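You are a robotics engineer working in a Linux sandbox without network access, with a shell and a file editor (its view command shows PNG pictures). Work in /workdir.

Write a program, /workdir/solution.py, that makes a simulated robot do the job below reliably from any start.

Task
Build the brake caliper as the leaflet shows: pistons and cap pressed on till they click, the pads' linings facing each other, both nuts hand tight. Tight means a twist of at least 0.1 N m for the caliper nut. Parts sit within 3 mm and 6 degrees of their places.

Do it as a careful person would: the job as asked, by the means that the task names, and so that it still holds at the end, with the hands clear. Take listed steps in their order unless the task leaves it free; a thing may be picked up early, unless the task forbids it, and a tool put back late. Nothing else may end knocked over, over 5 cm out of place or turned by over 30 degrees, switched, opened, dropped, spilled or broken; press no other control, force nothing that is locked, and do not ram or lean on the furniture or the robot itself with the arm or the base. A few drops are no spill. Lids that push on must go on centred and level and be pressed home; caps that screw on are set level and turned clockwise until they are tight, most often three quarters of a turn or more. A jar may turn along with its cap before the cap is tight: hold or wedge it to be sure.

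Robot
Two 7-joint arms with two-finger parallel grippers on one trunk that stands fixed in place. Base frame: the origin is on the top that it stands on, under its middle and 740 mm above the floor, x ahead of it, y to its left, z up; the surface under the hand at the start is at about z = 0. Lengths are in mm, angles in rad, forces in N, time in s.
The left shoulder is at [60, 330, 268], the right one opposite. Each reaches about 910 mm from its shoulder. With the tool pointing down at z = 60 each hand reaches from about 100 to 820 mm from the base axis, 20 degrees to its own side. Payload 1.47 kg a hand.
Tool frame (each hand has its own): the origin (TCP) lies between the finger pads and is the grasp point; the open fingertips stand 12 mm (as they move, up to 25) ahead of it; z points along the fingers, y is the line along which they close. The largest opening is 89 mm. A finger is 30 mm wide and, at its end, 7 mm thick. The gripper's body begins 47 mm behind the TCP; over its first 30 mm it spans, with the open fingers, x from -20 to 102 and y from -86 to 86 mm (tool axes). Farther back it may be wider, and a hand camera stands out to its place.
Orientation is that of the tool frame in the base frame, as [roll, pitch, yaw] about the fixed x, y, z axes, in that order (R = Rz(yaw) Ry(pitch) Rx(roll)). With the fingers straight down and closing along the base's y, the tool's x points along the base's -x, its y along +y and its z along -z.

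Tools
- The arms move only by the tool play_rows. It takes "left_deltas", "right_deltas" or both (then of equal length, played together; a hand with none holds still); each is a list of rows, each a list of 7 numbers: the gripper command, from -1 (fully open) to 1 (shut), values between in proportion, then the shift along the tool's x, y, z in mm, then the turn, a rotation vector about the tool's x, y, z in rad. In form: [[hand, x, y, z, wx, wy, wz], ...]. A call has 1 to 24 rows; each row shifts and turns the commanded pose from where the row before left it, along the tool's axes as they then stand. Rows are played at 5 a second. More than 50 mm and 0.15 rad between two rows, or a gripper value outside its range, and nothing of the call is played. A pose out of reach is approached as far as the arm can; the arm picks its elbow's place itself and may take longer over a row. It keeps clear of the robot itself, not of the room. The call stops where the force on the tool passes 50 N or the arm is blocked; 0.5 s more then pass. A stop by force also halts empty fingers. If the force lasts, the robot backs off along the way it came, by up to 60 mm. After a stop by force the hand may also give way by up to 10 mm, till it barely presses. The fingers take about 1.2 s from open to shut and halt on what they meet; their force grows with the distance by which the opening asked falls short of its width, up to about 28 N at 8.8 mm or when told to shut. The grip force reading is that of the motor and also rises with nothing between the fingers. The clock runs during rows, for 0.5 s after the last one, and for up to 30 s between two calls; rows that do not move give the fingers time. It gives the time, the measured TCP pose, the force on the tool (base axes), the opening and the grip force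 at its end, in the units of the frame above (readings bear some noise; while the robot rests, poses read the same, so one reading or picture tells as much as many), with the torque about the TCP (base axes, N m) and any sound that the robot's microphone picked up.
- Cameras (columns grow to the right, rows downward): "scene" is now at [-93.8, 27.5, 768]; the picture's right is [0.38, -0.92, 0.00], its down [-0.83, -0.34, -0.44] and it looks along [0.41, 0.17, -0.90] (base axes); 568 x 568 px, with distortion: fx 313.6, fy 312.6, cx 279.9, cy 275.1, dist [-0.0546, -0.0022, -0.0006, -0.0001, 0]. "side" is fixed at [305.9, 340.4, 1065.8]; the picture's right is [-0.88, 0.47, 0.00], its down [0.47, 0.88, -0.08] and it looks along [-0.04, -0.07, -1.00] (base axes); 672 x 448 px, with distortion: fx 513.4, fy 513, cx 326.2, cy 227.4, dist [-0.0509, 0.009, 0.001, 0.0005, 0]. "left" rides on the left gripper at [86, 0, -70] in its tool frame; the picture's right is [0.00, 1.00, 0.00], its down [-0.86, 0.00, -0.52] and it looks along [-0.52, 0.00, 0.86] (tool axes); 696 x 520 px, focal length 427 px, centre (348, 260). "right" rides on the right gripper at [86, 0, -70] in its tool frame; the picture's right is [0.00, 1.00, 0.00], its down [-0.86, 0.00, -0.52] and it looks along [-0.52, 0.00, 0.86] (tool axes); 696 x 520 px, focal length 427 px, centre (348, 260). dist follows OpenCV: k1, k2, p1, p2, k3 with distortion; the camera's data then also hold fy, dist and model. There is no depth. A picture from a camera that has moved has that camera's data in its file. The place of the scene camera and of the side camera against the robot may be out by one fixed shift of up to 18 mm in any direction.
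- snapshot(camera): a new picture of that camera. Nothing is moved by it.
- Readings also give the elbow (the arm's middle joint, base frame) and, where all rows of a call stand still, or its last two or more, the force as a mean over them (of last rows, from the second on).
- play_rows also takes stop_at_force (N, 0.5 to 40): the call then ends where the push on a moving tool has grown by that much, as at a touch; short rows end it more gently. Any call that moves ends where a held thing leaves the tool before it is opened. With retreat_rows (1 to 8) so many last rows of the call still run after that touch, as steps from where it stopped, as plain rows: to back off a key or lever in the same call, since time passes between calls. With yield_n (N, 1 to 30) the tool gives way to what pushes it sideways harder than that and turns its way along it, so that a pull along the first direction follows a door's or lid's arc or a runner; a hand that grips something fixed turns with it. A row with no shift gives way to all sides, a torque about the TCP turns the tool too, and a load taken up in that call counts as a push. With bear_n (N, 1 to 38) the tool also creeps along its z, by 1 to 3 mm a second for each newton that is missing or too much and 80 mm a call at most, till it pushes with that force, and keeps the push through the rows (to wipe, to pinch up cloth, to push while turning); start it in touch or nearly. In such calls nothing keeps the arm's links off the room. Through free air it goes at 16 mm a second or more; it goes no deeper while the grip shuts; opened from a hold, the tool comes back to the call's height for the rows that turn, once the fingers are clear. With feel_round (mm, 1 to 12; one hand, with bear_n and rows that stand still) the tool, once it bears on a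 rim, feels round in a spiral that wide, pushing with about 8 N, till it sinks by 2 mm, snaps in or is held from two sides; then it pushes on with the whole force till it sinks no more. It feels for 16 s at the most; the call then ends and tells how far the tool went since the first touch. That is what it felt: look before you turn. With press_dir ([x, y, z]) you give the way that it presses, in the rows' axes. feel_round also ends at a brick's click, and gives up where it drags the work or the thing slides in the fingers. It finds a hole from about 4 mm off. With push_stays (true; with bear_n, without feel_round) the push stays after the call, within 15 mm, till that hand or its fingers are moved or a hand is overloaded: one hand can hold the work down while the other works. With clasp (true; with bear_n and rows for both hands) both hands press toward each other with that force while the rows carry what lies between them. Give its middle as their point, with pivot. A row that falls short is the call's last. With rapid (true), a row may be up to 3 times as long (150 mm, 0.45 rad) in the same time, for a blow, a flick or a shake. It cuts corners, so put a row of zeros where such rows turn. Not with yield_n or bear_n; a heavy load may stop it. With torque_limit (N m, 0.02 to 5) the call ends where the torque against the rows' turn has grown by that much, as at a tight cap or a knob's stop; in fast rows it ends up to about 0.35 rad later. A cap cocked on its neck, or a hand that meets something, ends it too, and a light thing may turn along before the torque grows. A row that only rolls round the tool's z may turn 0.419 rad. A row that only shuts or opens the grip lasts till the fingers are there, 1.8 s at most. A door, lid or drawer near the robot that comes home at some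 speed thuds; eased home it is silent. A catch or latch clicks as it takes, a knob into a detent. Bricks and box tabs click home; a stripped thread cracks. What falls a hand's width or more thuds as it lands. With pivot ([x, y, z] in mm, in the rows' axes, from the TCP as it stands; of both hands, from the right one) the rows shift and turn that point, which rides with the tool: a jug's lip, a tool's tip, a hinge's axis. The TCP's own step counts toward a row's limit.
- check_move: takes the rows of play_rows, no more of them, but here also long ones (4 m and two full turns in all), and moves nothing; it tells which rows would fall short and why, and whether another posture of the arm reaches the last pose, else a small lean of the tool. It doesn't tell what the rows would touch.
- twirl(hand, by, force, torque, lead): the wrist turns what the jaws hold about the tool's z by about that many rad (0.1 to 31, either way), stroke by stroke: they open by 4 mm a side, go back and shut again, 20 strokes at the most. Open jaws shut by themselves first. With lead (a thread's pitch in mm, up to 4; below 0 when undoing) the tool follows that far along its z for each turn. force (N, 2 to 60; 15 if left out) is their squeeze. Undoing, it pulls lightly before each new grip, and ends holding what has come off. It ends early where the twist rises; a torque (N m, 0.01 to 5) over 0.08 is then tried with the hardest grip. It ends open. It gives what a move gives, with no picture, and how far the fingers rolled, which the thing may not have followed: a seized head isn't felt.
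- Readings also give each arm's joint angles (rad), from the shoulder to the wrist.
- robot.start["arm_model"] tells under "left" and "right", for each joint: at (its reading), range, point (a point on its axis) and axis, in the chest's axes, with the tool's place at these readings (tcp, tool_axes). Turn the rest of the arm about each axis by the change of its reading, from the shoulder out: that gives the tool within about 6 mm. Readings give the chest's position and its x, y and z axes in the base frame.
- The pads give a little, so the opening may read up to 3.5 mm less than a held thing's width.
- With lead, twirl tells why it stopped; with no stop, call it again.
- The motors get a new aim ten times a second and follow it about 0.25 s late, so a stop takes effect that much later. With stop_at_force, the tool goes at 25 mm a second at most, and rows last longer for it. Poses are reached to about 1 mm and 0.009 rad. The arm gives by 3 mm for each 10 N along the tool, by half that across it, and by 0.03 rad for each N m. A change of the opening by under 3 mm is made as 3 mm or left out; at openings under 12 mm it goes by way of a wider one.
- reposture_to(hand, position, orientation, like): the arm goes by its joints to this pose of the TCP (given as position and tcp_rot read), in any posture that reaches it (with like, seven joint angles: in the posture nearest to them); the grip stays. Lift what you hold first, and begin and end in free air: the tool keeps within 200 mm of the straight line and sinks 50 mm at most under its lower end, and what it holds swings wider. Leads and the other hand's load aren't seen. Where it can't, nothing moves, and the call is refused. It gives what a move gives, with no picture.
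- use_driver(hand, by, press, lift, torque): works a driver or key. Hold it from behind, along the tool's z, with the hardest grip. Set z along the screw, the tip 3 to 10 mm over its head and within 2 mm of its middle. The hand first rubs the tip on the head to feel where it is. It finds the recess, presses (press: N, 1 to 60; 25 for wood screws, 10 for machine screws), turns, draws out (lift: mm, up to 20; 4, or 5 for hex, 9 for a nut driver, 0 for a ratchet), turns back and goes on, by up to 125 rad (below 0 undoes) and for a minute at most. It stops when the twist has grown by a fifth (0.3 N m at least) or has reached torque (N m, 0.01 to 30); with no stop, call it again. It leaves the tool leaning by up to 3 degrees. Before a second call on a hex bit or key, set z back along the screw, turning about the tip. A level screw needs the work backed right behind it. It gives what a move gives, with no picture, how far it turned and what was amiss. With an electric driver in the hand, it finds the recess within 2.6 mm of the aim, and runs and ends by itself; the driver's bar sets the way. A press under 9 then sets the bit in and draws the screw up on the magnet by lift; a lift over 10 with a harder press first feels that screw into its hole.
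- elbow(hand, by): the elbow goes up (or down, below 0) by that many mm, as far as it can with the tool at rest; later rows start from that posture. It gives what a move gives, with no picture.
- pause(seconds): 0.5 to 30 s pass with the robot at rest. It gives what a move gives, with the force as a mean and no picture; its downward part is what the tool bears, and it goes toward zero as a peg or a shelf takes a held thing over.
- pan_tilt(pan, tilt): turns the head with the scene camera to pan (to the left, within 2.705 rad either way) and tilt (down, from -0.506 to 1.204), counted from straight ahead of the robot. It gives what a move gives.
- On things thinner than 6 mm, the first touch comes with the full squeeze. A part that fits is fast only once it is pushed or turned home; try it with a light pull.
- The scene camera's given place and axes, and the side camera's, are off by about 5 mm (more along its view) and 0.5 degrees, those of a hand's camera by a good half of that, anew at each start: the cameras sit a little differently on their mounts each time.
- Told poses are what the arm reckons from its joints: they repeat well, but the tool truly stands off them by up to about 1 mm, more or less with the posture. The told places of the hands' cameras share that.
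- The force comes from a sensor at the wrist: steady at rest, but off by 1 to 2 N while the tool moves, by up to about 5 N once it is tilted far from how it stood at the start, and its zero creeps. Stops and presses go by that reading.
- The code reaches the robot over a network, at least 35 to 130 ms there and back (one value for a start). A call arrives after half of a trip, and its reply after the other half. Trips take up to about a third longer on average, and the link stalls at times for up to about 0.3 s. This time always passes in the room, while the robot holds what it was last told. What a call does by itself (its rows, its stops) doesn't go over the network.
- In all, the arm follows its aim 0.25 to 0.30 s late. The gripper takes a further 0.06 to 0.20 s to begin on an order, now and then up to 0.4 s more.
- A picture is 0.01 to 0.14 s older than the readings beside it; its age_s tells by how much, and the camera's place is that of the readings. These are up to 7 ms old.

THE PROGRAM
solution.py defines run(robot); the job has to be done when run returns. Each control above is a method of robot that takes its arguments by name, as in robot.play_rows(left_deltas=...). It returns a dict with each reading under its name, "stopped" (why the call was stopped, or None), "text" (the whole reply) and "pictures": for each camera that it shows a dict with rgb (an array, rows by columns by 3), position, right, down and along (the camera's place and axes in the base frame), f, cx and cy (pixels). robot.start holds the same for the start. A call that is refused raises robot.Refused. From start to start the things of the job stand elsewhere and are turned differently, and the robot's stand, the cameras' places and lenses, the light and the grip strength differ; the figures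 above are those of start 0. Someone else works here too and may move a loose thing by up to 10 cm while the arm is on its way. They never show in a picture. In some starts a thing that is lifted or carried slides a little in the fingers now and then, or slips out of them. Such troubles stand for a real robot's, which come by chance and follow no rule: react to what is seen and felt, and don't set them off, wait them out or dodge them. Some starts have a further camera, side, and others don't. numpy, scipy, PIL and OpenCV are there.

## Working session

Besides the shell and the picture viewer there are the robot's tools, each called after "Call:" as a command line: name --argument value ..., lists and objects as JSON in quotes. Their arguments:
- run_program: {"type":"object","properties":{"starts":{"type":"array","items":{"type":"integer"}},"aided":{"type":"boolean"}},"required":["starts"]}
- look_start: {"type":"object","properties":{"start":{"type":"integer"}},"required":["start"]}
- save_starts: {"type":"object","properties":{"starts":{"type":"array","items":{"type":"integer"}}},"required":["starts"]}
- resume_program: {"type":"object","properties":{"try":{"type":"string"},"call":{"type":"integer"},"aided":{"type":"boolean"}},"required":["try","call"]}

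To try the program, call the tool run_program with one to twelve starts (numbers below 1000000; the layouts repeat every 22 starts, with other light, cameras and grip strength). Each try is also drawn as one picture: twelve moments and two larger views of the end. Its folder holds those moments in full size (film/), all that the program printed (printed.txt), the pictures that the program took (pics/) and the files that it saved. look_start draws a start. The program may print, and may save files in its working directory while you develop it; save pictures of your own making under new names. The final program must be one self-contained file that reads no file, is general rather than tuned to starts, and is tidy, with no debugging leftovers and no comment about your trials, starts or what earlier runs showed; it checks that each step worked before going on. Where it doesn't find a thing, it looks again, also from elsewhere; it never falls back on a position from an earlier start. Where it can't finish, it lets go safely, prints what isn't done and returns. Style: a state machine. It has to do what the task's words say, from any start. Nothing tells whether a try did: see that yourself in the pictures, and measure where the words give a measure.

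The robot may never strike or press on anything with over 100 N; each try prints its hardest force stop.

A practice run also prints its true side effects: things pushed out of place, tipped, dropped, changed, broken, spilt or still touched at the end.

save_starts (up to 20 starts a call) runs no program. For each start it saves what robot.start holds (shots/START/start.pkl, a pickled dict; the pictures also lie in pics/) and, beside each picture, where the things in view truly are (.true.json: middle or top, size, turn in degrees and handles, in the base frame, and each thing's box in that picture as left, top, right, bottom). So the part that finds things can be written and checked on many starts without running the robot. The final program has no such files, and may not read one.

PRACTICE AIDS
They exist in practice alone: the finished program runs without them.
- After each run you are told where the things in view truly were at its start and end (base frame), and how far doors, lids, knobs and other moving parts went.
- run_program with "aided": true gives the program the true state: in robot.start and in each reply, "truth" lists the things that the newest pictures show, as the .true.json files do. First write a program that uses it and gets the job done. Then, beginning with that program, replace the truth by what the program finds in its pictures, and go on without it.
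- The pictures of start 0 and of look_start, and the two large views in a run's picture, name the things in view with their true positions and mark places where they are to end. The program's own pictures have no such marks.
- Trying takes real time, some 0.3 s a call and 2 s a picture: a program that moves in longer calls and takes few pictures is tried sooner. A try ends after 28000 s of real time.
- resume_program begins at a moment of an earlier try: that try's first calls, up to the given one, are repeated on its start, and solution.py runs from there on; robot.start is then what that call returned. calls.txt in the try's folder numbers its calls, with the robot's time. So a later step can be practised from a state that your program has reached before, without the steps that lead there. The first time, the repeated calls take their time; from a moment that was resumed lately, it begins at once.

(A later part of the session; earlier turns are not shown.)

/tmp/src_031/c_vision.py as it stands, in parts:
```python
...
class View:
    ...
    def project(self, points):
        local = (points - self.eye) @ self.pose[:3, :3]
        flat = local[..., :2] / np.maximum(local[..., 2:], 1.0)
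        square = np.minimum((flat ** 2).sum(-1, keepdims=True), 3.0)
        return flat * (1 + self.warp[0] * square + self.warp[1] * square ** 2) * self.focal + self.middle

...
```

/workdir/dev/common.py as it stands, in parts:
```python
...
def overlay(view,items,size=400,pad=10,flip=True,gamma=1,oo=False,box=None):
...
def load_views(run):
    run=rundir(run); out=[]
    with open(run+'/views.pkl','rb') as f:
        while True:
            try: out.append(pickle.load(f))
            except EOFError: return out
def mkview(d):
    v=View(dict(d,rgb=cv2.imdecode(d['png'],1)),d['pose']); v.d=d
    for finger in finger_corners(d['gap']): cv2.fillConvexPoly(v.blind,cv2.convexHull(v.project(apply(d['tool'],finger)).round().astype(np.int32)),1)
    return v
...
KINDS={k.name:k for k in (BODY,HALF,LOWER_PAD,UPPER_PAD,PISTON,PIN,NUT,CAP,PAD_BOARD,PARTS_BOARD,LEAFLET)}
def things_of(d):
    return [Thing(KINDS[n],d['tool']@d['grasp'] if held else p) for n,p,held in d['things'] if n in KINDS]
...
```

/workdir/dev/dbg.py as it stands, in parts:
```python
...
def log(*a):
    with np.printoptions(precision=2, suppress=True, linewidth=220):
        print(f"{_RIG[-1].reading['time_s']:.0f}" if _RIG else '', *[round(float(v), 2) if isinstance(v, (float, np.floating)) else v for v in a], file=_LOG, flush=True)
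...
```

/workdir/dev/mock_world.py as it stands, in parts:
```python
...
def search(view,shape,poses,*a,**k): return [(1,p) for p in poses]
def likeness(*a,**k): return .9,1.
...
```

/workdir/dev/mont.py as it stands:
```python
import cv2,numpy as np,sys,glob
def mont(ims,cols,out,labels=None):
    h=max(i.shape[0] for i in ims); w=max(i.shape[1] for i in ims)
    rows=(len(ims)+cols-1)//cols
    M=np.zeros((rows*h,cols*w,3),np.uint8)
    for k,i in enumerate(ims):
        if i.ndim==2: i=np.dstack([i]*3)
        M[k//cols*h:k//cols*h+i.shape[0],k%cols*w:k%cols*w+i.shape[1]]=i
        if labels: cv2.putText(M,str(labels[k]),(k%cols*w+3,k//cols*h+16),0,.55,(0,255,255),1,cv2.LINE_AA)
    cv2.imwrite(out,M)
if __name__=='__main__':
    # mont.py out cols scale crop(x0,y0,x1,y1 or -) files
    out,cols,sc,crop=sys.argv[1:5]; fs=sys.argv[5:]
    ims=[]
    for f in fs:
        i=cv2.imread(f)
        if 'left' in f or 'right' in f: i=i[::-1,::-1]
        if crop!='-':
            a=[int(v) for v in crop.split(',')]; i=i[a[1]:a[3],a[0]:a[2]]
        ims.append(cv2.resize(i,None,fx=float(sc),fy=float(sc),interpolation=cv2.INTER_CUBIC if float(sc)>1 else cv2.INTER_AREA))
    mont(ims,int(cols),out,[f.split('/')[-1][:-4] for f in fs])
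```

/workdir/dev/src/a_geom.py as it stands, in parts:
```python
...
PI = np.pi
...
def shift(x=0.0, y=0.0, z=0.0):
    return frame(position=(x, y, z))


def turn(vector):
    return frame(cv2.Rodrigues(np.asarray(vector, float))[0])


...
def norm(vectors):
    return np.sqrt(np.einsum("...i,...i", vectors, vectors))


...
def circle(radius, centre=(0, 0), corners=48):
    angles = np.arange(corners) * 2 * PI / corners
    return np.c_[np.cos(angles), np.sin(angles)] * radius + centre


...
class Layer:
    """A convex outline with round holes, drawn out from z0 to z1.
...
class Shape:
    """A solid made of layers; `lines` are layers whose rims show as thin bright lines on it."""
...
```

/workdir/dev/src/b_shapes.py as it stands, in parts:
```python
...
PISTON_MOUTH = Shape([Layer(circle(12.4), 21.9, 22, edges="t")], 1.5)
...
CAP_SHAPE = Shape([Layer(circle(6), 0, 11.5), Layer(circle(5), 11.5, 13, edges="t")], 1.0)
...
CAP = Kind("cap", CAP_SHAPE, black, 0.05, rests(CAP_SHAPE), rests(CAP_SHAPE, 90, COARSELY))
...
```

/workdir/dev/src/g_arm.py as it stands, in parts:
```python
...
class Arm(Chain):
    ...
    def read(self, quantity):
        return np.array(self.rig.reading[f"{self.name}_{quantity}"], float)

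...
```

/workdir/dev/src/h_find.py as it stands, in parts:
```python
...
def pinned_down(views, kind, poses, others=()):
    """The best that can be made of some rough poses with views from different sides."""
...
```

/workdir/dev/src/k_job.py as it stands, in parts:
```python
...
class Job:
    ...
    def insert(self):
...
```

Call:
run_program --starts '[352,353,355,356]' --aided true

```text
start 352: the program ran to its end; ended at 529 s after 305 calls; force stops 0; side effects: none; picture: runs/032_start352/film.png
truly, at the start (base frame, mm): caliper body middle [264.0, 190.0, 60.0], turned 180.0 degrees; pad pin middle [172.0, 382.0, 32.0], turned -95.0 degrees; brake pad middle [276.0, 474.0, 23.0], turned -95.0 degrees; pad pin middle [169.0, 342.0, 32.0], turned -95.0 degrees; brake pad middle [267.0, 364.0, 23.0], turned 85.0 degrees; outer caliper half middle [206.0, 65.0, 30.0], turned 12.0 degrees; brake piston middle [182.0, 502.0, 20.0], turned -95.0 degrees; caliper nut middle [168.0, -97.0, 15.0], turned 120.0 degrees; brake piston middle [177.0, 439.0, 20.0], turned -95.0 degrees; caliper nut middle [139.0, -24.0, 8.0], turned 58.0 degrees; bleed nipple cap middle [222.0, -85.0, 16.0], turned 9.0 degrees; orange t-shirt middle [467.0, -48.0, 44.0], its own corners (two of the hem, then the upper outer ends) [[373.0, -56.0, 4.0], [477.0, -29.0, 2.0], [386.0, -177.0, 12.0], [398.0, 12.0, 1.0]], the middle of its top edge [577.0, -80.0, 5.0], 12% lying open; caliper parts board middle [242.0, -28.0, 9.0], turned -107.0 degrees; brake caliper leaflet middle [503.0, 331.0, 133.0], turned -95.0 degrees
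truly, at the end (base frame, mm): caliper body middle [264.0, 190.0, 60.0], turned 180.0 degrees; pad pin middle [205.0, 348.0, 13.0], turned -150.0 degrees; brake pad middle [269.0, 454.0, 22.0], turned -95.0 degrees; pad pin middle [169.0, 342.0, 32.0], turned -95.0 degrees; brake pad middle [269.0, 309.0, 15.0], turned 62.0 degrees; outer caliper half middle [200.0, 81.0, 27.0], turned 25.0 degrees; brake piston middle [182.0, 502.0, 20.0], turned -95.0 degrees; caliper nut middle [156.0, -93.0, 17.0], turned 134.0 degrees; brake piston middle [177.0, 439.0, 20.0], turned -80.0 degrees; caliper nut middle [139.0, -24.0, 8.0], turned 58.0 degrees; bleed nipple cap middle [238.0, 60.0, 16.0], turned 24.0 degrees; caliper parts board middle [243.0, -28.0, 9.0], turned -107.0 degrees; orange t-shirt middle [467.0, -48.0, 44.0], its own corners (two of the hem, then the upper outer ends) [[373.0, -56.0, 4.0], [477.0, -29.0, 2.0], [386.0, -177.0, 12.0], [398.0, 12.0, 1.0]], the middle of its top edge [577.0, -80.0, 5.0], 12% lying open; brake pad board middle [226.0, 423.0, 12.0], turned -95.0 degrees; brake caliper leaflet middle [503.0, 331.0, 133.0], turned -95.0 degrees
ad pin [205.0, 348.0, 13.0] 90
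ke pad [269.0, 454.0, 22.0] 14
ke pad [269.0, 309.0, 15.0] 168
r half [200.0, 81.0, 27.0] 0
er nut [156.0, -93.0, 17.0] 96
le cap [238.0, 60.0, 16.0] 79

start 353: the program ran to its end; ended at 550 s after 323 calls; force stops 0; side effects: none; picture: runs/032_start353/film.png
truly, at the start (base frame, mm): caliper body middle [212.0, 222.0, 60.0], turned -178.0 degrees; pad pin middle [178.0, 402.0, 32.0], turned -91.0 degrees; brake pad middle [276.0, 500.0, 23.0], turned -91.0 degrees; brake pad middle [274.0, 390.0, 23.0], turned 89.0 degrees; outer caliper half middle [323.0, 61.0, 24.0], turned -82.0 degrees; brake piston middle [180.0, 522.0, 20.0], turned -91.0 degrees; caliper nut middle [164.0, 2.0, 15.0], turned 85.0 degrees; brake piston middle [179.0, 459.0, 20.0], turned -91.0 degrees; caliper nut middle [224.0, -62.0, 15.0], turned -141.0 degrees; bleed nipple cap middle [203.0, 11.0, 16.0], turned 91.0 degrees; orange t-shirt middle [467.0, -48.0, 44.0], its own corners (two of the hem, then the upper outer ends) [[373.0, -56.0, 4.0], [477.0, -29.0, 2.0], [386.0, -177.0, 12.0], [398.0, 12.0, 1.0]], the middle of its top edge [577.0, -80.0, 5.0], 12% lying open; caliper parts board middle [222.0, -4.0, 9.0], turned -87.0 degrees; brake pad board middle [229.0, 446.0, 12.0], turned -91.0 degrees; brake caliper leaflet middle [503.0, 342.0, 133.0], turned -91.0 degrees
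truly, at the end (base frame, mm): caliper body middle [212.0, 222.0, 60.0], turned -178.0 degrees; pad pin middle [178.0, 402.0, 32.0], turned -91.0 degrees; brake pad middle [361.0, 519.0, 5.0], turned 160.0 degrees; pad pin middle [134.0, 325.0, 3.0], turned -153.0 degrees; brake pad middle [260.0, 346.0, 17.0], turned 67.0 degrees; outer caliper half middle [333.0, 83.0, 23.0], turned -83.0 degrees; brake piston middle [181.0, 525.0, 22.0], turned -88.0 degrees; caliper nut middle [216.0, 59.0, 15.0], turned 80.0 degrees; brake piston middle [179.0, 459.0, 20.0], turned -91.0 degrees; caliper nut middle [213.0, 114.0, 6.0], turned -14.0 degrees; bleed nipple cap middle [201.0, 15.0, 16.0], turned 86.0 degrees; caliper parts board middle [222.0, -5.0, 9.0], turned -87.0 degrees; orange t-shirt middle [467.0, -48.0, 44.0], its own corners (two of the hem, then the upper outer ends) [[373.0, -56.0, 4.0], [477.0, -29.0, 2.0], [386.0, -177.0, 12.0], [398.0, 12.0, 1.0]], the middle of its top edge [577.0, -80.0, 5.0], 12% lying open; brake pad board middle [229.0, 446.0, 12.0], turned -91.0 degrees; brake caliper leaflet middle [504.0, 342.0, 133.0], turned -91.0 degrees
ke pad [361.0, 519.0, 5.0] 0
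ad pin [134.0, 325.0, 3.0] 90
ke pad [260.0, 346.0, 17.0] 168
r half [333.0, 83.0, 23.0] 11
piston [181.0, 525.0, 22.0] 8
er nut [216.0, 59.0, 15.0] 0
er nut [213.0, 114.0, 6.0] 180
le cap [201.0, 15.0, 16.0] 0

start 355: the program ran to its end; ended at 658 s after 402 calls; force stops 0; side effects: none; picture: runs/032_start355/film.png
truly, at the start (base frame, mm): caliper body middle [193.0, 3.0, 60.0], turned -110.0 degrees; brake pad middle [271.0, 290.0, 23.0], turned -90.0 degrees; brake pad middle [271.0, 180.0, 23.0], turned 90.0 degrees; outer caliper half middle [268.0, -350.0, 25.0], turned -49.0 degrees; brake piston middle [175.0, 310.0, 20.0], turned -90.0 degrees; caliper nut middle [275.0, -245.0, 15.0], turned -55.0 degrees; brake piston middle [175.0, 247.0, 20.0], turned -90.0 degrees; caliper nut middle [210.0, -222.0, 15.0], turned 60.0 degrees; bleed nipple cap middle [144.0, -263.0, 16.0], turned -13.0 degrees; brake caliper leaflet middle [493.0, 97.0, 133.0], turned -91.0 degrees; orange t-shirt middle [467.0, -248.0, 44.0], its own corners (two of the hem, then the upper outer ends) [[373.0, -256.0, 4.0], [477.0, -229.0, 2.0], [386.0, -377.0, 12.0], [398.0, -188.0, 1.0]], the middle of its top edge [577.0, -280.0, 5.0], 12% lying open; brake pad board middle [225.0, 235.0, 12.0], turned -90.0 degrees
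truly, at the end (base frame, mm): caliper body middle [193.0, 3.0, 60.0], turned -110.0 degrees; pad pin middle [175.0, 190.0, 32.0], turned -90.0 degrees; brake pad middle [275.0, 290.0, 23.0], turned -90.0 degrees; pad pin middle [188.0, 112.0, 10.0], turned -1.0 degrees; brake pad middle [268.0, 174.0, 23.0], turned 90.0 degrees; outer caliper half middle [265.0, -349.0, 25.0], turned -56.0 degrees; brake piston middle [184.0, 298.0, 23.0], turned -87.0 degrees; caliper nut middle [275.0, -245.0, 15.0], turned -55.0 degrees; brake piston middle [175.0, 247.0, 20.0], turned -90.0 degrees; caliper nut middle [170.0, -98.0, 6.0], turned -69.0 degrees; bleed nipple cap middle [138.0, -237.0, 16.0], turned 80.0 degrees; brake pad board middle [225.0, 235.0, 12.0], turned -90.0 degrees; brake caliper leaflet middle [493.0, 97.0, 133.0], turned -91.0 degrees; caliper parts board middle [224.0, -235.0, 9.0], turned -94.0 degrees
ke pad [275.0, 290.0, 23.0] 0
ke pad [268.0, 174.0, 23.0] 180
r half [265.0, -349.0, 25.0] 7
piston [184.0, 298.0, 23.0] 0
er nut [170.0, -98.0, 6.0] 0
le cap [138.0, -237.0, 16.0] 180
ad pin [188.0, 112.0, 10.0] 108

start 356: the program ran to its end; ended at 551 s after 342 calls; force stops 0; side effects: none; picture: runs/032_start356/film.png
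truly, at the start (base frame, mm): caliper body middle [166.0, -104.0, 60.0], turned 55.0 degrees; pad pin middle [175.0, 90.0, 32.0], turned -90.0 degrees; brake pad middle [271.0, 190.0, 23.0], turned -90.0 degrees; pad pin middle [175.0, 50.0, 32.0], turned -90.0 degrees; brake pad middle [271.0, 80.0, 23.0], turned 90.0 degrees; outer caliper half middle [261.0, -404.0, 28.0], turned -90.0 degrees; brake piston middle [175.0, 210.0, 20.0], turned -90.0 degrees; caliper nut middle [309.0, -237.0, 10.0], turned 37.0 degrees; brake piston middle [175.0, 147.0, 20.0], turned -90.0 degrees; caliper nut middle [182.0, -431.0, 8.0], turned 177.0 degrees; bleed nipple cap middle [323.0, -352.0, 7.0], turned -42.0 degrees; brake caliper leaflet middle [497.0, -18.0, 133.0], turned -80.0 degrees; orange t-shirt middle [467.0, -348.0, 44.0], its own corners (two of the hem, then the upper outer ends) [[373.0, -356.0, 4.0], [477.0, -329.0, 2.0], [386.0, -477.0, 12.0], [398.0, -288.0, 1.0]], the middle of its top edge [577.0, -380.0, 5.0], 12% lying open; brake pad board middle [225.0, 135.0, 12.0], turned -90.0 degrees; caliper parts board middle [215.0, -320.0, 9.0], turned -87.0 degrees
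truly, at the end (base frame, mm): caliper body middle [166.0, -104.0, 60.0], turned 55.0 degrees; pad pin middle [176.0, 70.0, 13.0], turned -129.0 degrees; brake pad middle [265.0, 183.0, 23.0], turned -89.0 degrees; pad pin middle [175.0, 50.0, 32.0], turned -90.0 degrees; brake pad middle [270.0, 83.0, 23.0], turned 90.0 degrees; outer caliper half middle [247.0, -398.0, 30.0], turned -117.0 degrees; brake piston middle [265.0, 78.0, 38.0], turned -104.0 degrees; caliper nut middle [278.0, -197.0, 8.0], turned 10.0 degrees; brake piston middle [175.0, 147.0, 20.0], turned -90.0 degrees; caliper nut middle [182.0, -431.0, 8.0], turned 177.0 degrees; bleed nipple cap middle [204.0, -170.0, 7.0], turned 173.0 degrees; caliper parts board middle [215.0, -320.0, 9.0], turned -87.0 degrees; orange t-shirt middle [467.0, -348.0, 44.0], its own corners (two of the hem, then the upper outer ends) [[373.0, -356.0, 4.0], [477.0, -329.0, 2.0], [386.0, -477.0, 12.0], [398.0, -288.0, 1.0]], the middle of its top edge [577.0, -380.0, 5.0], 12% lying open; brake caliper leaflet middle [497.0, -18.0, 133.0], turned -80.0 degrees; brake pad board middle [225.0, 135.0, 12.0], turned -90.0 degrees
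ad pin [176.0, 70.0, 13.0] 90
ke pad [265.0, 183.0, 23.0] 0
r half [247.0, -398.0, 30.0] 8
piston [265.0, 78.0, 38.0] 0
er nut [278.0, -197.0, 8.0] 102
le cap [204.0, -170.0, 7.0] 0
```

```bash
cd /workdir/dev; cat > /tmp/u5.py <<'EOF'
import sys; sys.path.insert(0,'/workdir/dev')
from common import *
ims=[];lab=[]
for d in sorted(glob.glob('/workdir/runs/032*')):
    V=load_views(d); out,T=pickle.load(open(d+'/drops.pkl','rb'))
    for n,t in out:
        if t['tilt'] in (0,) or (t['tilt']==180 and 'brake pad'==t['name']): continue
        v=mkview(V[n]); c=v.project(np.array(t['centre'])); r=max(t['size'])*1.5+12
        ims.append(overlay(v,[(CAP_SHAPE,shift(*t['centre'])@shift(60,60))],235,box=(*(c-r),*(c+r)))); lab.append(f"{d[-3:]} v{n} {t['name'][-4:]} {t['tilt']}")
mont(ims,5,'/workdir/v/a.png',lab)
EOF
python3 /tmp/u5.py; grep -h -c 'NOT LEVEL' ../runs/032*/log.txt; grep -h '!!' ../runs/032*/log.txt
```

```text
1
2
2
1
v17 245 !! pick Setback('the piston slipped out of the fingers')
v14 236 !! pick Setback('the pad with its lining down slipped out of the fingers')
```

View /workdir/v/a.png

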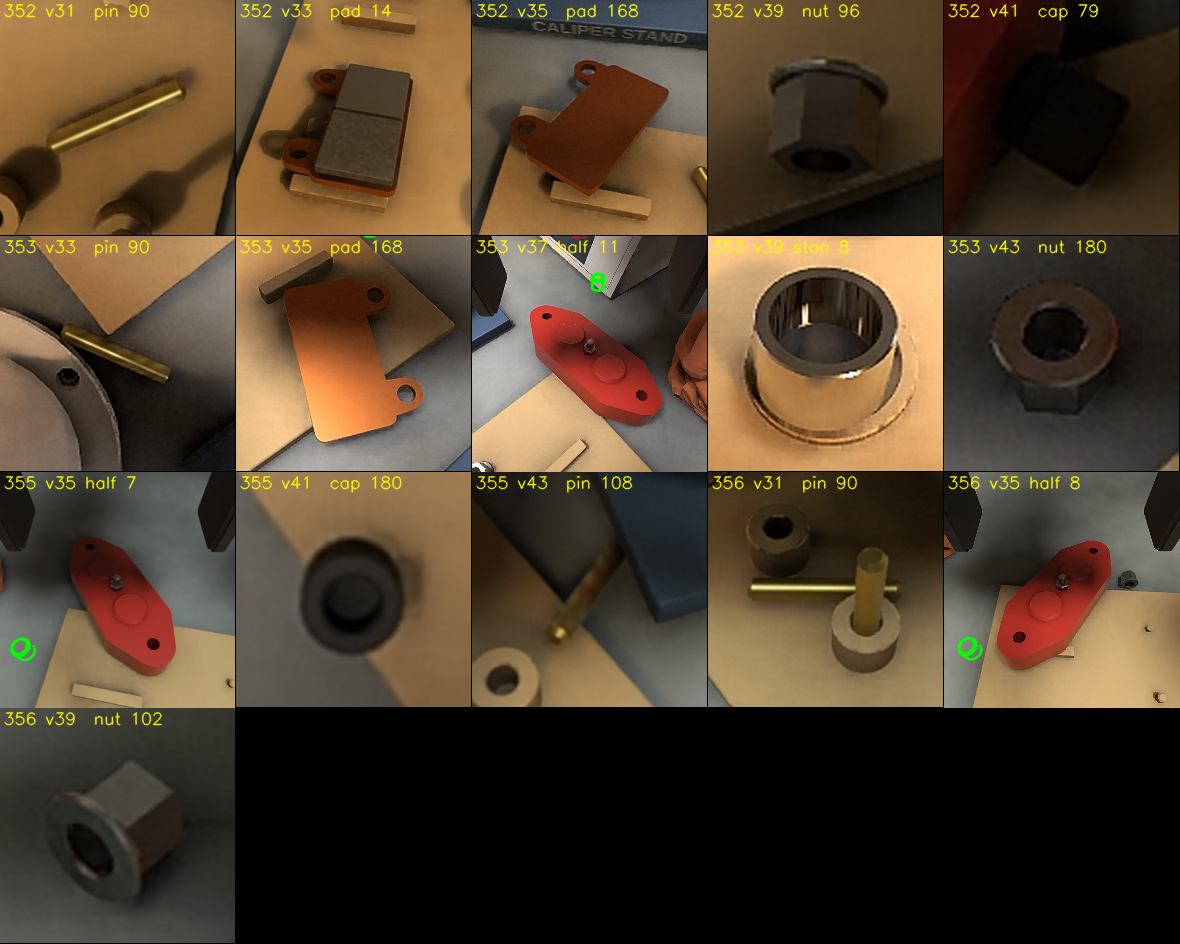

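```bash
cd /workdir; python3 - <<'EOF'
import glob,re
for d in sorted(glob.glob('runs/0[1-3]*')):
    try: L=open(d+'/log.txt').read().splitlines()
    except: continue
    k=None
    for l in L:
        m=re.search(r'(\d+) == pick (.*) cpu',l)
        if m: k=m[2]; t=m[1]
        if 'SLID' in l and int(d[5:8])>=21: print(d[5:],k,t,re.sub(r'\s+',' ',l)[:75])
        if 'slipped' in l and int(d[5:8])<21: print(d[5:],l[:90])
EOF
```

```text
021_start228 uter half 474 v54 v55 509 grasp [ 0.2 0.09 6.72 -0.19 -0.31 0.45] 0.64 SLID
021_start231 piston 110 116 grasp [-2.06 -0.02 5.28 0.01 -2.71 -0.01] 0.8 SLID
021_start231 pin 336 v34 v35 464 grasp [ 1.71 -0. -0.01 0.02 20.32 -0.04] 0.81 SLID
021_start231 pin 336 667 grasp [-3.91 0.01 3.75 0.01 -0.07 -0.03] 0.7 SLID
021_start232 uter half 480 708 grasp [ 0.28 -0.03 7.56 0.26 0.02 0.05] 0.7 SLID
021_start232 uter half 746 v76 v77 786 grasp [-0.09 0.02 3.64 -0.16 -0.34 0.14] 0.64 SLID
021_start232 uter half 1045 v99 v100 1084 grasp [-0.56 0.02 4.95 0.01 -0.06 0.17] 0.67 SLID
021_start232 uter half 1045 v106 v107 1169 grasp [-0.06 0.02 4.26 -0.04 0.03 0.01] 0.65 SLID
021_start232 uter half 1045 v108 1173 grasp [-3.17 -0.03 5.9 0.1 -0.38 0.03] 0.64 SLID
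021_start237 ning down 416 424 grasp [-2.54 0.02 2.08 -0.7 -0.1 0.75] 0.67 SLID
021_start237 uter half 478 481 grasp [ 2.53 0.22 3.1 0.89 0.06 -0.34] 0.43 SLID
021_start237 uter half 478 576 grasp [-2.9 0.41 2.88 0.92 -1.42 0.65] 0.62 SLID
021_start241 pin 510 515 grasp [ 0.05 -0.09 1.04 -0.17 0.09 0.26] 0.76 SLID
023_start228 lining up 389 395 grasp [0.02 0.31 3.42 0.79 1.1 0.5 ] 0.7 SLID
023_start228 nut 920 931 grasp [ 0. -0.23 -0.63 -0.61 -3.51 -1.52] 0.73 SLID
023_start231 ning down 914 919 grasp [-3.02 0.01 1.52 -0.88 -0.16 0.62] 0.72 SLID
023_start231 nut 1284 1290 grasp [ 0.01 -0.03 -0.12 0.06 -4.27 0.35] 0.81 SLID
023_start237 pin 392 397 grasp [0.01 0.01 1.16 0.05 1.09 0.04] 0.68 SLID
023_start237 lining up 596 602 grasp [-0.08 0.04 4.07 0.82 0.69 0.07] 0.63 SLID
023_start237 uter half 714 718 grasp [ 0.45 0.03 5.93 -0.02 -0.33 0.67] 0.66 SLID
023_start237 nut 1025 1032 grasp [-0.01 0.02 -0.77 0.06 -3.11 -0.02] 0.76 SLID
023_start237 nut 1025 1036 grasp [-0.02 0. 0.71 0.01 3.11 0. ] 0.72 SLID
023_start237 nut 1373 1376 grasp [-0.01 0.09 -4.92 0.06 -2.58 0.47] 0.62 SLID
023_start238 pin 386 390 grasp [ 0.03 -0.02 1.84 -0.08 1.45 0.01] 0.84 SLID
023_start246 pin 257 261 grasp [ 0.01 -0.08 1.36 -0.09 1.42 0.01] 0.76 SLID
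023_start246 nut 886 893 grasp [-0.01 -0.05 3.09 -0.07 2.87 -0.27] 0.52 SLID
023_start246 cap 1224 1229 grasp [-0. 0.03 -0.66 0.09 -8.92 0.1 ] 0.8 SLID
023_start246 cap 1224 1232 grasp [ 0. 0.02 -1.73 0.05 -7.18 0.09] 0.74 SLID
023_start258 cap 1273 1278 grasp [-0.01 0.03 -0.48 0.07 -7.98 0.04] 0.73 SLID
029_start264 pin 485 494 grasp [-0.01 0.03 -3.41 -0.03 -6.49 0.04] 0.69 SLID
029_start264 pin 565 571 grasp [ 0.01 0.01 -1.28 -0. 0.14 0. ] 0.55 SLID
029_start266 piston 140 145 grasp [0. 0.02 1.07 0.06 2.34 0.06] 0.84 SLID
029_start266 piston 140 148 grasp [-0.03 0.01 -0.91 0.03 -1.66 0.04] 0.84 SLID
029_start266 pin 468 474 grasp [-0.05 -0.1 -1.07 -0.29 -2.16 0.39] 0.75 SLID
029_start266 pin 468 477 grasp [ 0. -0.09 1.46 0.36 1.85 -0.5 ] 0.74 SLID
029_start266 cap 1284 1289 grasp [0.01 0.03 1. 0.09 1.22 0. ] 0.71 SLID
029_start267 piston 322 351 grasp [-0.02 -0.01 -1.12 -0.09 -4.04 0.01] 0.78 SLID
029_start267 piston 496 502 grasp [-0.02 -0.03 1.13 0.31 3.51 -0.03] 0.83 SLID
029_start271 cap 1310 1315 grasp [-0. -0.01 -0.51 -0.04 -7.11 -0.01] 0.63 SLID
029_start271 cap 1310 1318 grasp [ 0. -0.01 -1.09 -0.03 -5.34 -0.02] 0.7 SLID
029_start273 pin 492 496 grasp [-0.02 -0. -1.48 0.06 -1.57 0. ] 0.82 SLID
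029_start273 pin 558 563 grasp [-0. 0.01 -1.16 -0.04 -1.26 0.03] 0.81 SLID
029_start273 uter half 749 753 grasp [-0.27 0.04 1.07 -0.26 -0.45 0.13] 0.63 SLID
029_start273 cap 1451 1457 grasp [-0.01 0.01 1.36 0.03 2.06 -0.04] 0.7 SLID
029_start274 pin 615 621 grasp [ 0.02 -0. -0.36 0.02 6.46 -0.06] 0.64 SLID
029_start274 pin 615 625 grasp [-0. 0. 1.41 0.08 -0.11 -0.24] 0.38 SLID
029_start274 nut 1391 1398 grasp [ 0. 0.02 0.82 0.17 2.78 -0.01] 0.61 SLID
029_start274 cap 1687 1692 grasp [-0.01 -0.01 -0.87 0.01 -7.49 -0. ] 0.7 SLID
029_start278 pin 442 449 grasp [-0. -0.01 -3.68 -0.05 -5.41 0.01] 0.65 SLID
029_start278 cap 1224 1233 grasp [-0.03 -0.01 -1.23 -0.01 -7.31 0.01] 0.75 SLID
030_start232 nut 1040 1047 grasp [-0. 0.01 -1.62 0.06 0.42 -0.2 ] 0.26 SLID
030_start284 uter half 720 727 grasp [ 0.03 0.02 -1.07 -0.14 -0.02 0.18] 0.63 SLID
030_start284 nut 818 824 grasp [-0.01 0.03 -0.95 0.03 -1.61 0.06] 0.85 SLID
030_start298 nut 994 1005 grasp [-0. -0.08 1.43 -0.01 7.2 -0.08] 0.31 SLID
030_start303 pin 358 367 grasp [-0.01 0.06 0.59 0.71 5.23 0.23] 0.66 SLID
030_start303 nut 1484 1489 grasp [ 0.02 0.04 -0.62 0.28 2.58 0.34] 0.77 SLID
030_start304 piston 158 168 grasp [-3. 0.02 5.02 -0.01 -0.59 0.08] 0.77 SLID
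030_start304 piston 311 315 grasp [ 0.01 0.02 1.03 -0.09 7.65 0.01] 0.77 SLID
030_start304 piston 509 518 grasp [-0.03 0.07 -3.34 0.6 -9.45 0.31] 0.77 SLID
030_start304 piston 509 743 grasp [-2.99 -0.01 1.79 -0.2 -2.53 -0.09] 0.89 SLID
030_start304 piston 509 760 grasp [ 0. 0.02 2.05 -0.1 0.77 0.01] 0.87 SLID
030_start305 cap 1154 1159 grasp [-0. -0.01 -1.35 -0.03 -7.23 -0.01] 0.7 SLID
030_start305 cap 1154 1162 grasp [ 0.01 0.01 -0.97 0.02 -5.41 0. ] 0.79 SLID
030_start307 lining up 509 524 grasp [ 2.84 -0.02 3.83 -1. 0.59 -0.14] 0.66 SLID
030_start307 uter half 725 731 grasp [ 0.05 -0.01 3.49 0.17 0.19 0.5 ] 0.61 SLID
030_start309 piston 121 137 grasp [-0. 0.04 0.1 0.16 6. -0.01] 0.53 SLID
030_start309 piston 522 525 grasp [ 0.01 0.04 -1.53 0.21 2.83 -0.1 ] 0.8 SLID
030_start309 piston 522 772 grasp [ 2.99 -0.11 -2.64 -0.46 1.88 0.24] 0.84 SLID
030_start309 piston 522 891 grasp [ 0.04 -0.01 3.58 0.1 -0.15 -0.09] 0.82 SLID
030_start309 piston 1380 1384 grasp [-0.02 0.01 6.7 0.21 9.03 -0. ] 0.59 SLID
030_start309 piston 1380 1387 grasp [ 0.01 0.03 1.26 0.23 1.42 -0.03] 0.56 SLID
030_start309 piston 1380 1503 grasp [ 0.01 0.05 -2.68 0.29 6.33 -0.12] 0.47 SLID
030_start309 piston 1380 1513 grasp [-0. 0.05 -1.1 0.28 0.75 -0.19] 0.44 SLID
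030_start312 piston 398 404 grasp [-0.01 -0.03 1.99 0. -0.04 0.09] 0.87 SLID
030_start312 cap 1352 1357 grasp [-0.01 -0.01 -0.12 -0.03 -7.22 0.02] 0.78 SLID
030_start312 cap 1352 1361 grasp [-0. 0.02 -0.71 0.12 -3.7 0.04] 0.77 SLID
030_start316 piston 166 171 grasp [-2.99 0.02 3.99 0.12 -1. -0.34] 0.75 SLID
030_start316 piston 166 286 grasp [ 0.02 0.05 -0.36 -0.08 4.08 0.12] 0.58 SLID
030_start316 piston 166 407 grasp [-0. -0.04 1.28 -0.22 -0.32 0.55] 0.31 SLID
030_start316 piston 166 528 grasp [ 0.01 0.12 -1.86 0.23 0.92 -0.62] 0.77 SLID
030_start316 piston 677 682 grasp [ 0.01 -0.07 -0.82 0.09 3.21 -0.19] 0.73 SLID
030_start316 piston 677 802 grasp [ 0.02 -0.03 -1.01 0. -0.06 0.01] 0.54 SLID
030_start316 piston 677 805 grasp [ 0.01 -0.01 1.1 0.05 0.33 -0.12] 0.43 SLID
030_start316 piston 677 919 grasp [-0. 0.01 -0.96 -0.14 1.17 0.39] 0.56 SLID
030_start316 piston 677 1041 grasp [-2.99 0.02 7.01 -0.02 9.57 0.08] 0.86 SLID
031_start303 uter half 715 719 grasp [ 0.2 0.35 -2.4 0.71 -0. 0.12] 0.63 SLID
031_start303 nut 1170 1174 grasp [-0.01 0.05 -4.2 0.07 6.33 0.13] 0.69 SLID
031_start303 cap 1563 1570 grasp [-0.01 -0.12 -0.79 -0.16 -8.64 -0.11] 0.79 SLID
031_start304 piston 162 172 grasp [-1.51 0.04 3.12 -0.02 0.5 -0.08] 0.83 SLID
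031_start304 lining up 512 517 grasp [-0.76 -0.1 4.85 1.17 -1.28 0.32] 0.66 SLID
031_start309 piston 261 266 grasp [-1.16 0.01 1.72 -0.06 0.16 0.02] 0.88 SLID
031_start309 pin 495 502 grasp [ 0.02 -0.01 -1.62 -0.13 -3.93 0.17] 0.71 SLID
031_start333 piston 159 166 grasp [-1.59 -0.07 3.77 -0.01 0.32 0.02] 0.86 SLID
031_start335 piston 755 768 grasp [ 0.26 -0.02 3.46 -0.06 -1.24 -0.08] 0.9 SLID
031_start335 lining up 1327 1340 grasp [-0.54 0.33 2.9 1.89 2.1 0.75] 0.71 SLID
031_start337 piston 402 410 grasp [-1.41 0.02 2.41 -0.01 0.44 -0.1 ] 0.86 SLID
031_start337 cap 1378 1383 grasp [-0.01 -0.01 -0.7 -0.04 -8.26 -0.03] 0.77 SLID
031_start338 piston 167 173 grasp [-1.08 0.02 3. -0.14 -1.26 0.25] 0.76 SLID
031_start338 piston 273 286 grasp [-1.21 -0.01 6. 0.13 -2.06 -0.08] 0.83 SLID
031_start343 uter half 596 602 grasp [-0.34 -0.08 4.95 0.14 -0.42 0.61] 0.66 SLID
031_start351 pin 448 454 grasp [-3.01 -0.19 5.44 0.12 -1.13 -0.25] 0.68 SLID
031_start351 pin 448 457 grasp [-0. -0.08 -2.12 0.1 -4.94 -0.18] 0.63 SLID
```

```bash
cd /workdir/dev; sed -n '/def grasp_seen/,$p' src/f_camera.py; cat > /tmp/u6.py <<'EOF'
import sys; sys.path.insert(0,'/workdir/dev')
from common import *
V=load_views((32,355)); vs=[mkview(V[i]) for i in (41,42)]
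p=shift(138,-237,16)@turn(PI*X)@shift(z=-6.5)
t=pinned_down(vs,CAP,[(v,search(v,CAP_SHAPE,[p],4)[0][1]) for v in vs]); print(t.centre,t.score)
for r in (2.5,2.8,3,3.2,3.4,3.6,3.8,4.1):
    M=Shape([Layer(circle(r),0,.1,edges='b')],1); print(r,[round(likeness(v,M,t.pose)[0],2) for v in vs])
# upright caps
M=Shape([Layer(circle(3.3),12.9,13,edges='t')],1); out=[]; outp=[]
import re
for d in sorted(glob.glob('/workdir/runs/029*')+glob.glob('/workdir/runs/03[01]*')):
    V=load_views(d); L=open(d+'/log.txt').read()
    for m in re.finditer(r'(\d+) == inspect (cap|piston) cpu\d+ \[(.*?)\] tilt (\S+)',L):
        if float(m[4])>30: continue
        i=max(k for k,x in enumerate(V) if x['t']<=int(m[1])+.6); c=np.array(m[3].split(),float); K=KINDS[m[2]]
        t=min((t for t in things_of(V[i+1]) if t.kind is K),key=lambda t:norm(t.centre-c))
        (out if K is CAP else outp).append(round(np.mean([likeness(mkview(V[j]),M if K is CAP else PISTON_MOUTH,t.pose)[0] for j in (i-1,i)]),2).item())
print(sorted(out)); print(sorted(outp)[:15])
EOF
python3 /tmp/u6.py
```

```text
def grasp_seen(view, shape, grasp, others):
    """The pose of a held part in the tool frame; it may have slid or swivelled between the jaws.

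    Only a wide part also shows by its size how far it is from the camera.
    """
    def merit(pose):
        return likeness(view, shape, pose, others)[0] - norm(difference(pose, grasp) * [0.05, 0, 0.008, 0, 0.4, 0])

    def fitted(pose, slack=0.15):
        return fit([view], shape, pose, [slack, 0.15, 1.5, 0.01, 0.04, 0.02], others=others)

    starts = [nudged(grasp, np.array([x, 0, z, 0, pitch, 0]))
              for x, z, pitch in itertools.product((0, -3, 3), np.arange(-9, 14, 1.5), (0, -0.12, 0.12))]
    best = max(map(fitted, [grasp, *sorted(starts, key=merit)[-8:]]), key=merit)
    return fitted(best, 1.5) if np.ptp(shape.corners[:, 1]) > 30 else best
[ 137.72 -237.23   17.48] 0.970903412004522
2.5 [0.49, 0.28]
2.8 [0.59, 0.54]
3 [0.76, 0.77]
3.2 [0.93, 0.95]
3.4 [0.95, 0.97]
3.6 [0.97, 0.98]
3.8 [0.97, 0.98]
4.1 [0.96, 0.98]
[0.03, 0.07, 0.08, 0.09, 0.09, 0.09, 0.11, 0.12, 0.12, 0.13, 0.13, 0.14, 0.15, 0.15, 0.15, 0.15, 0.15, 0.15, 0.16, 0.17, 0.17, 0.18, 0.18, 0.19, 0.19, 0.19, 0.2, 0.2, 0.21, 0.22, 0.24]
[0.6, 0.64, 0.66, 0.69, 0.71, 0.73, 0.75, 0.76, 0.77, 0.77, 0.77, 0.78, 0.78, 0.79, 0.81]
```

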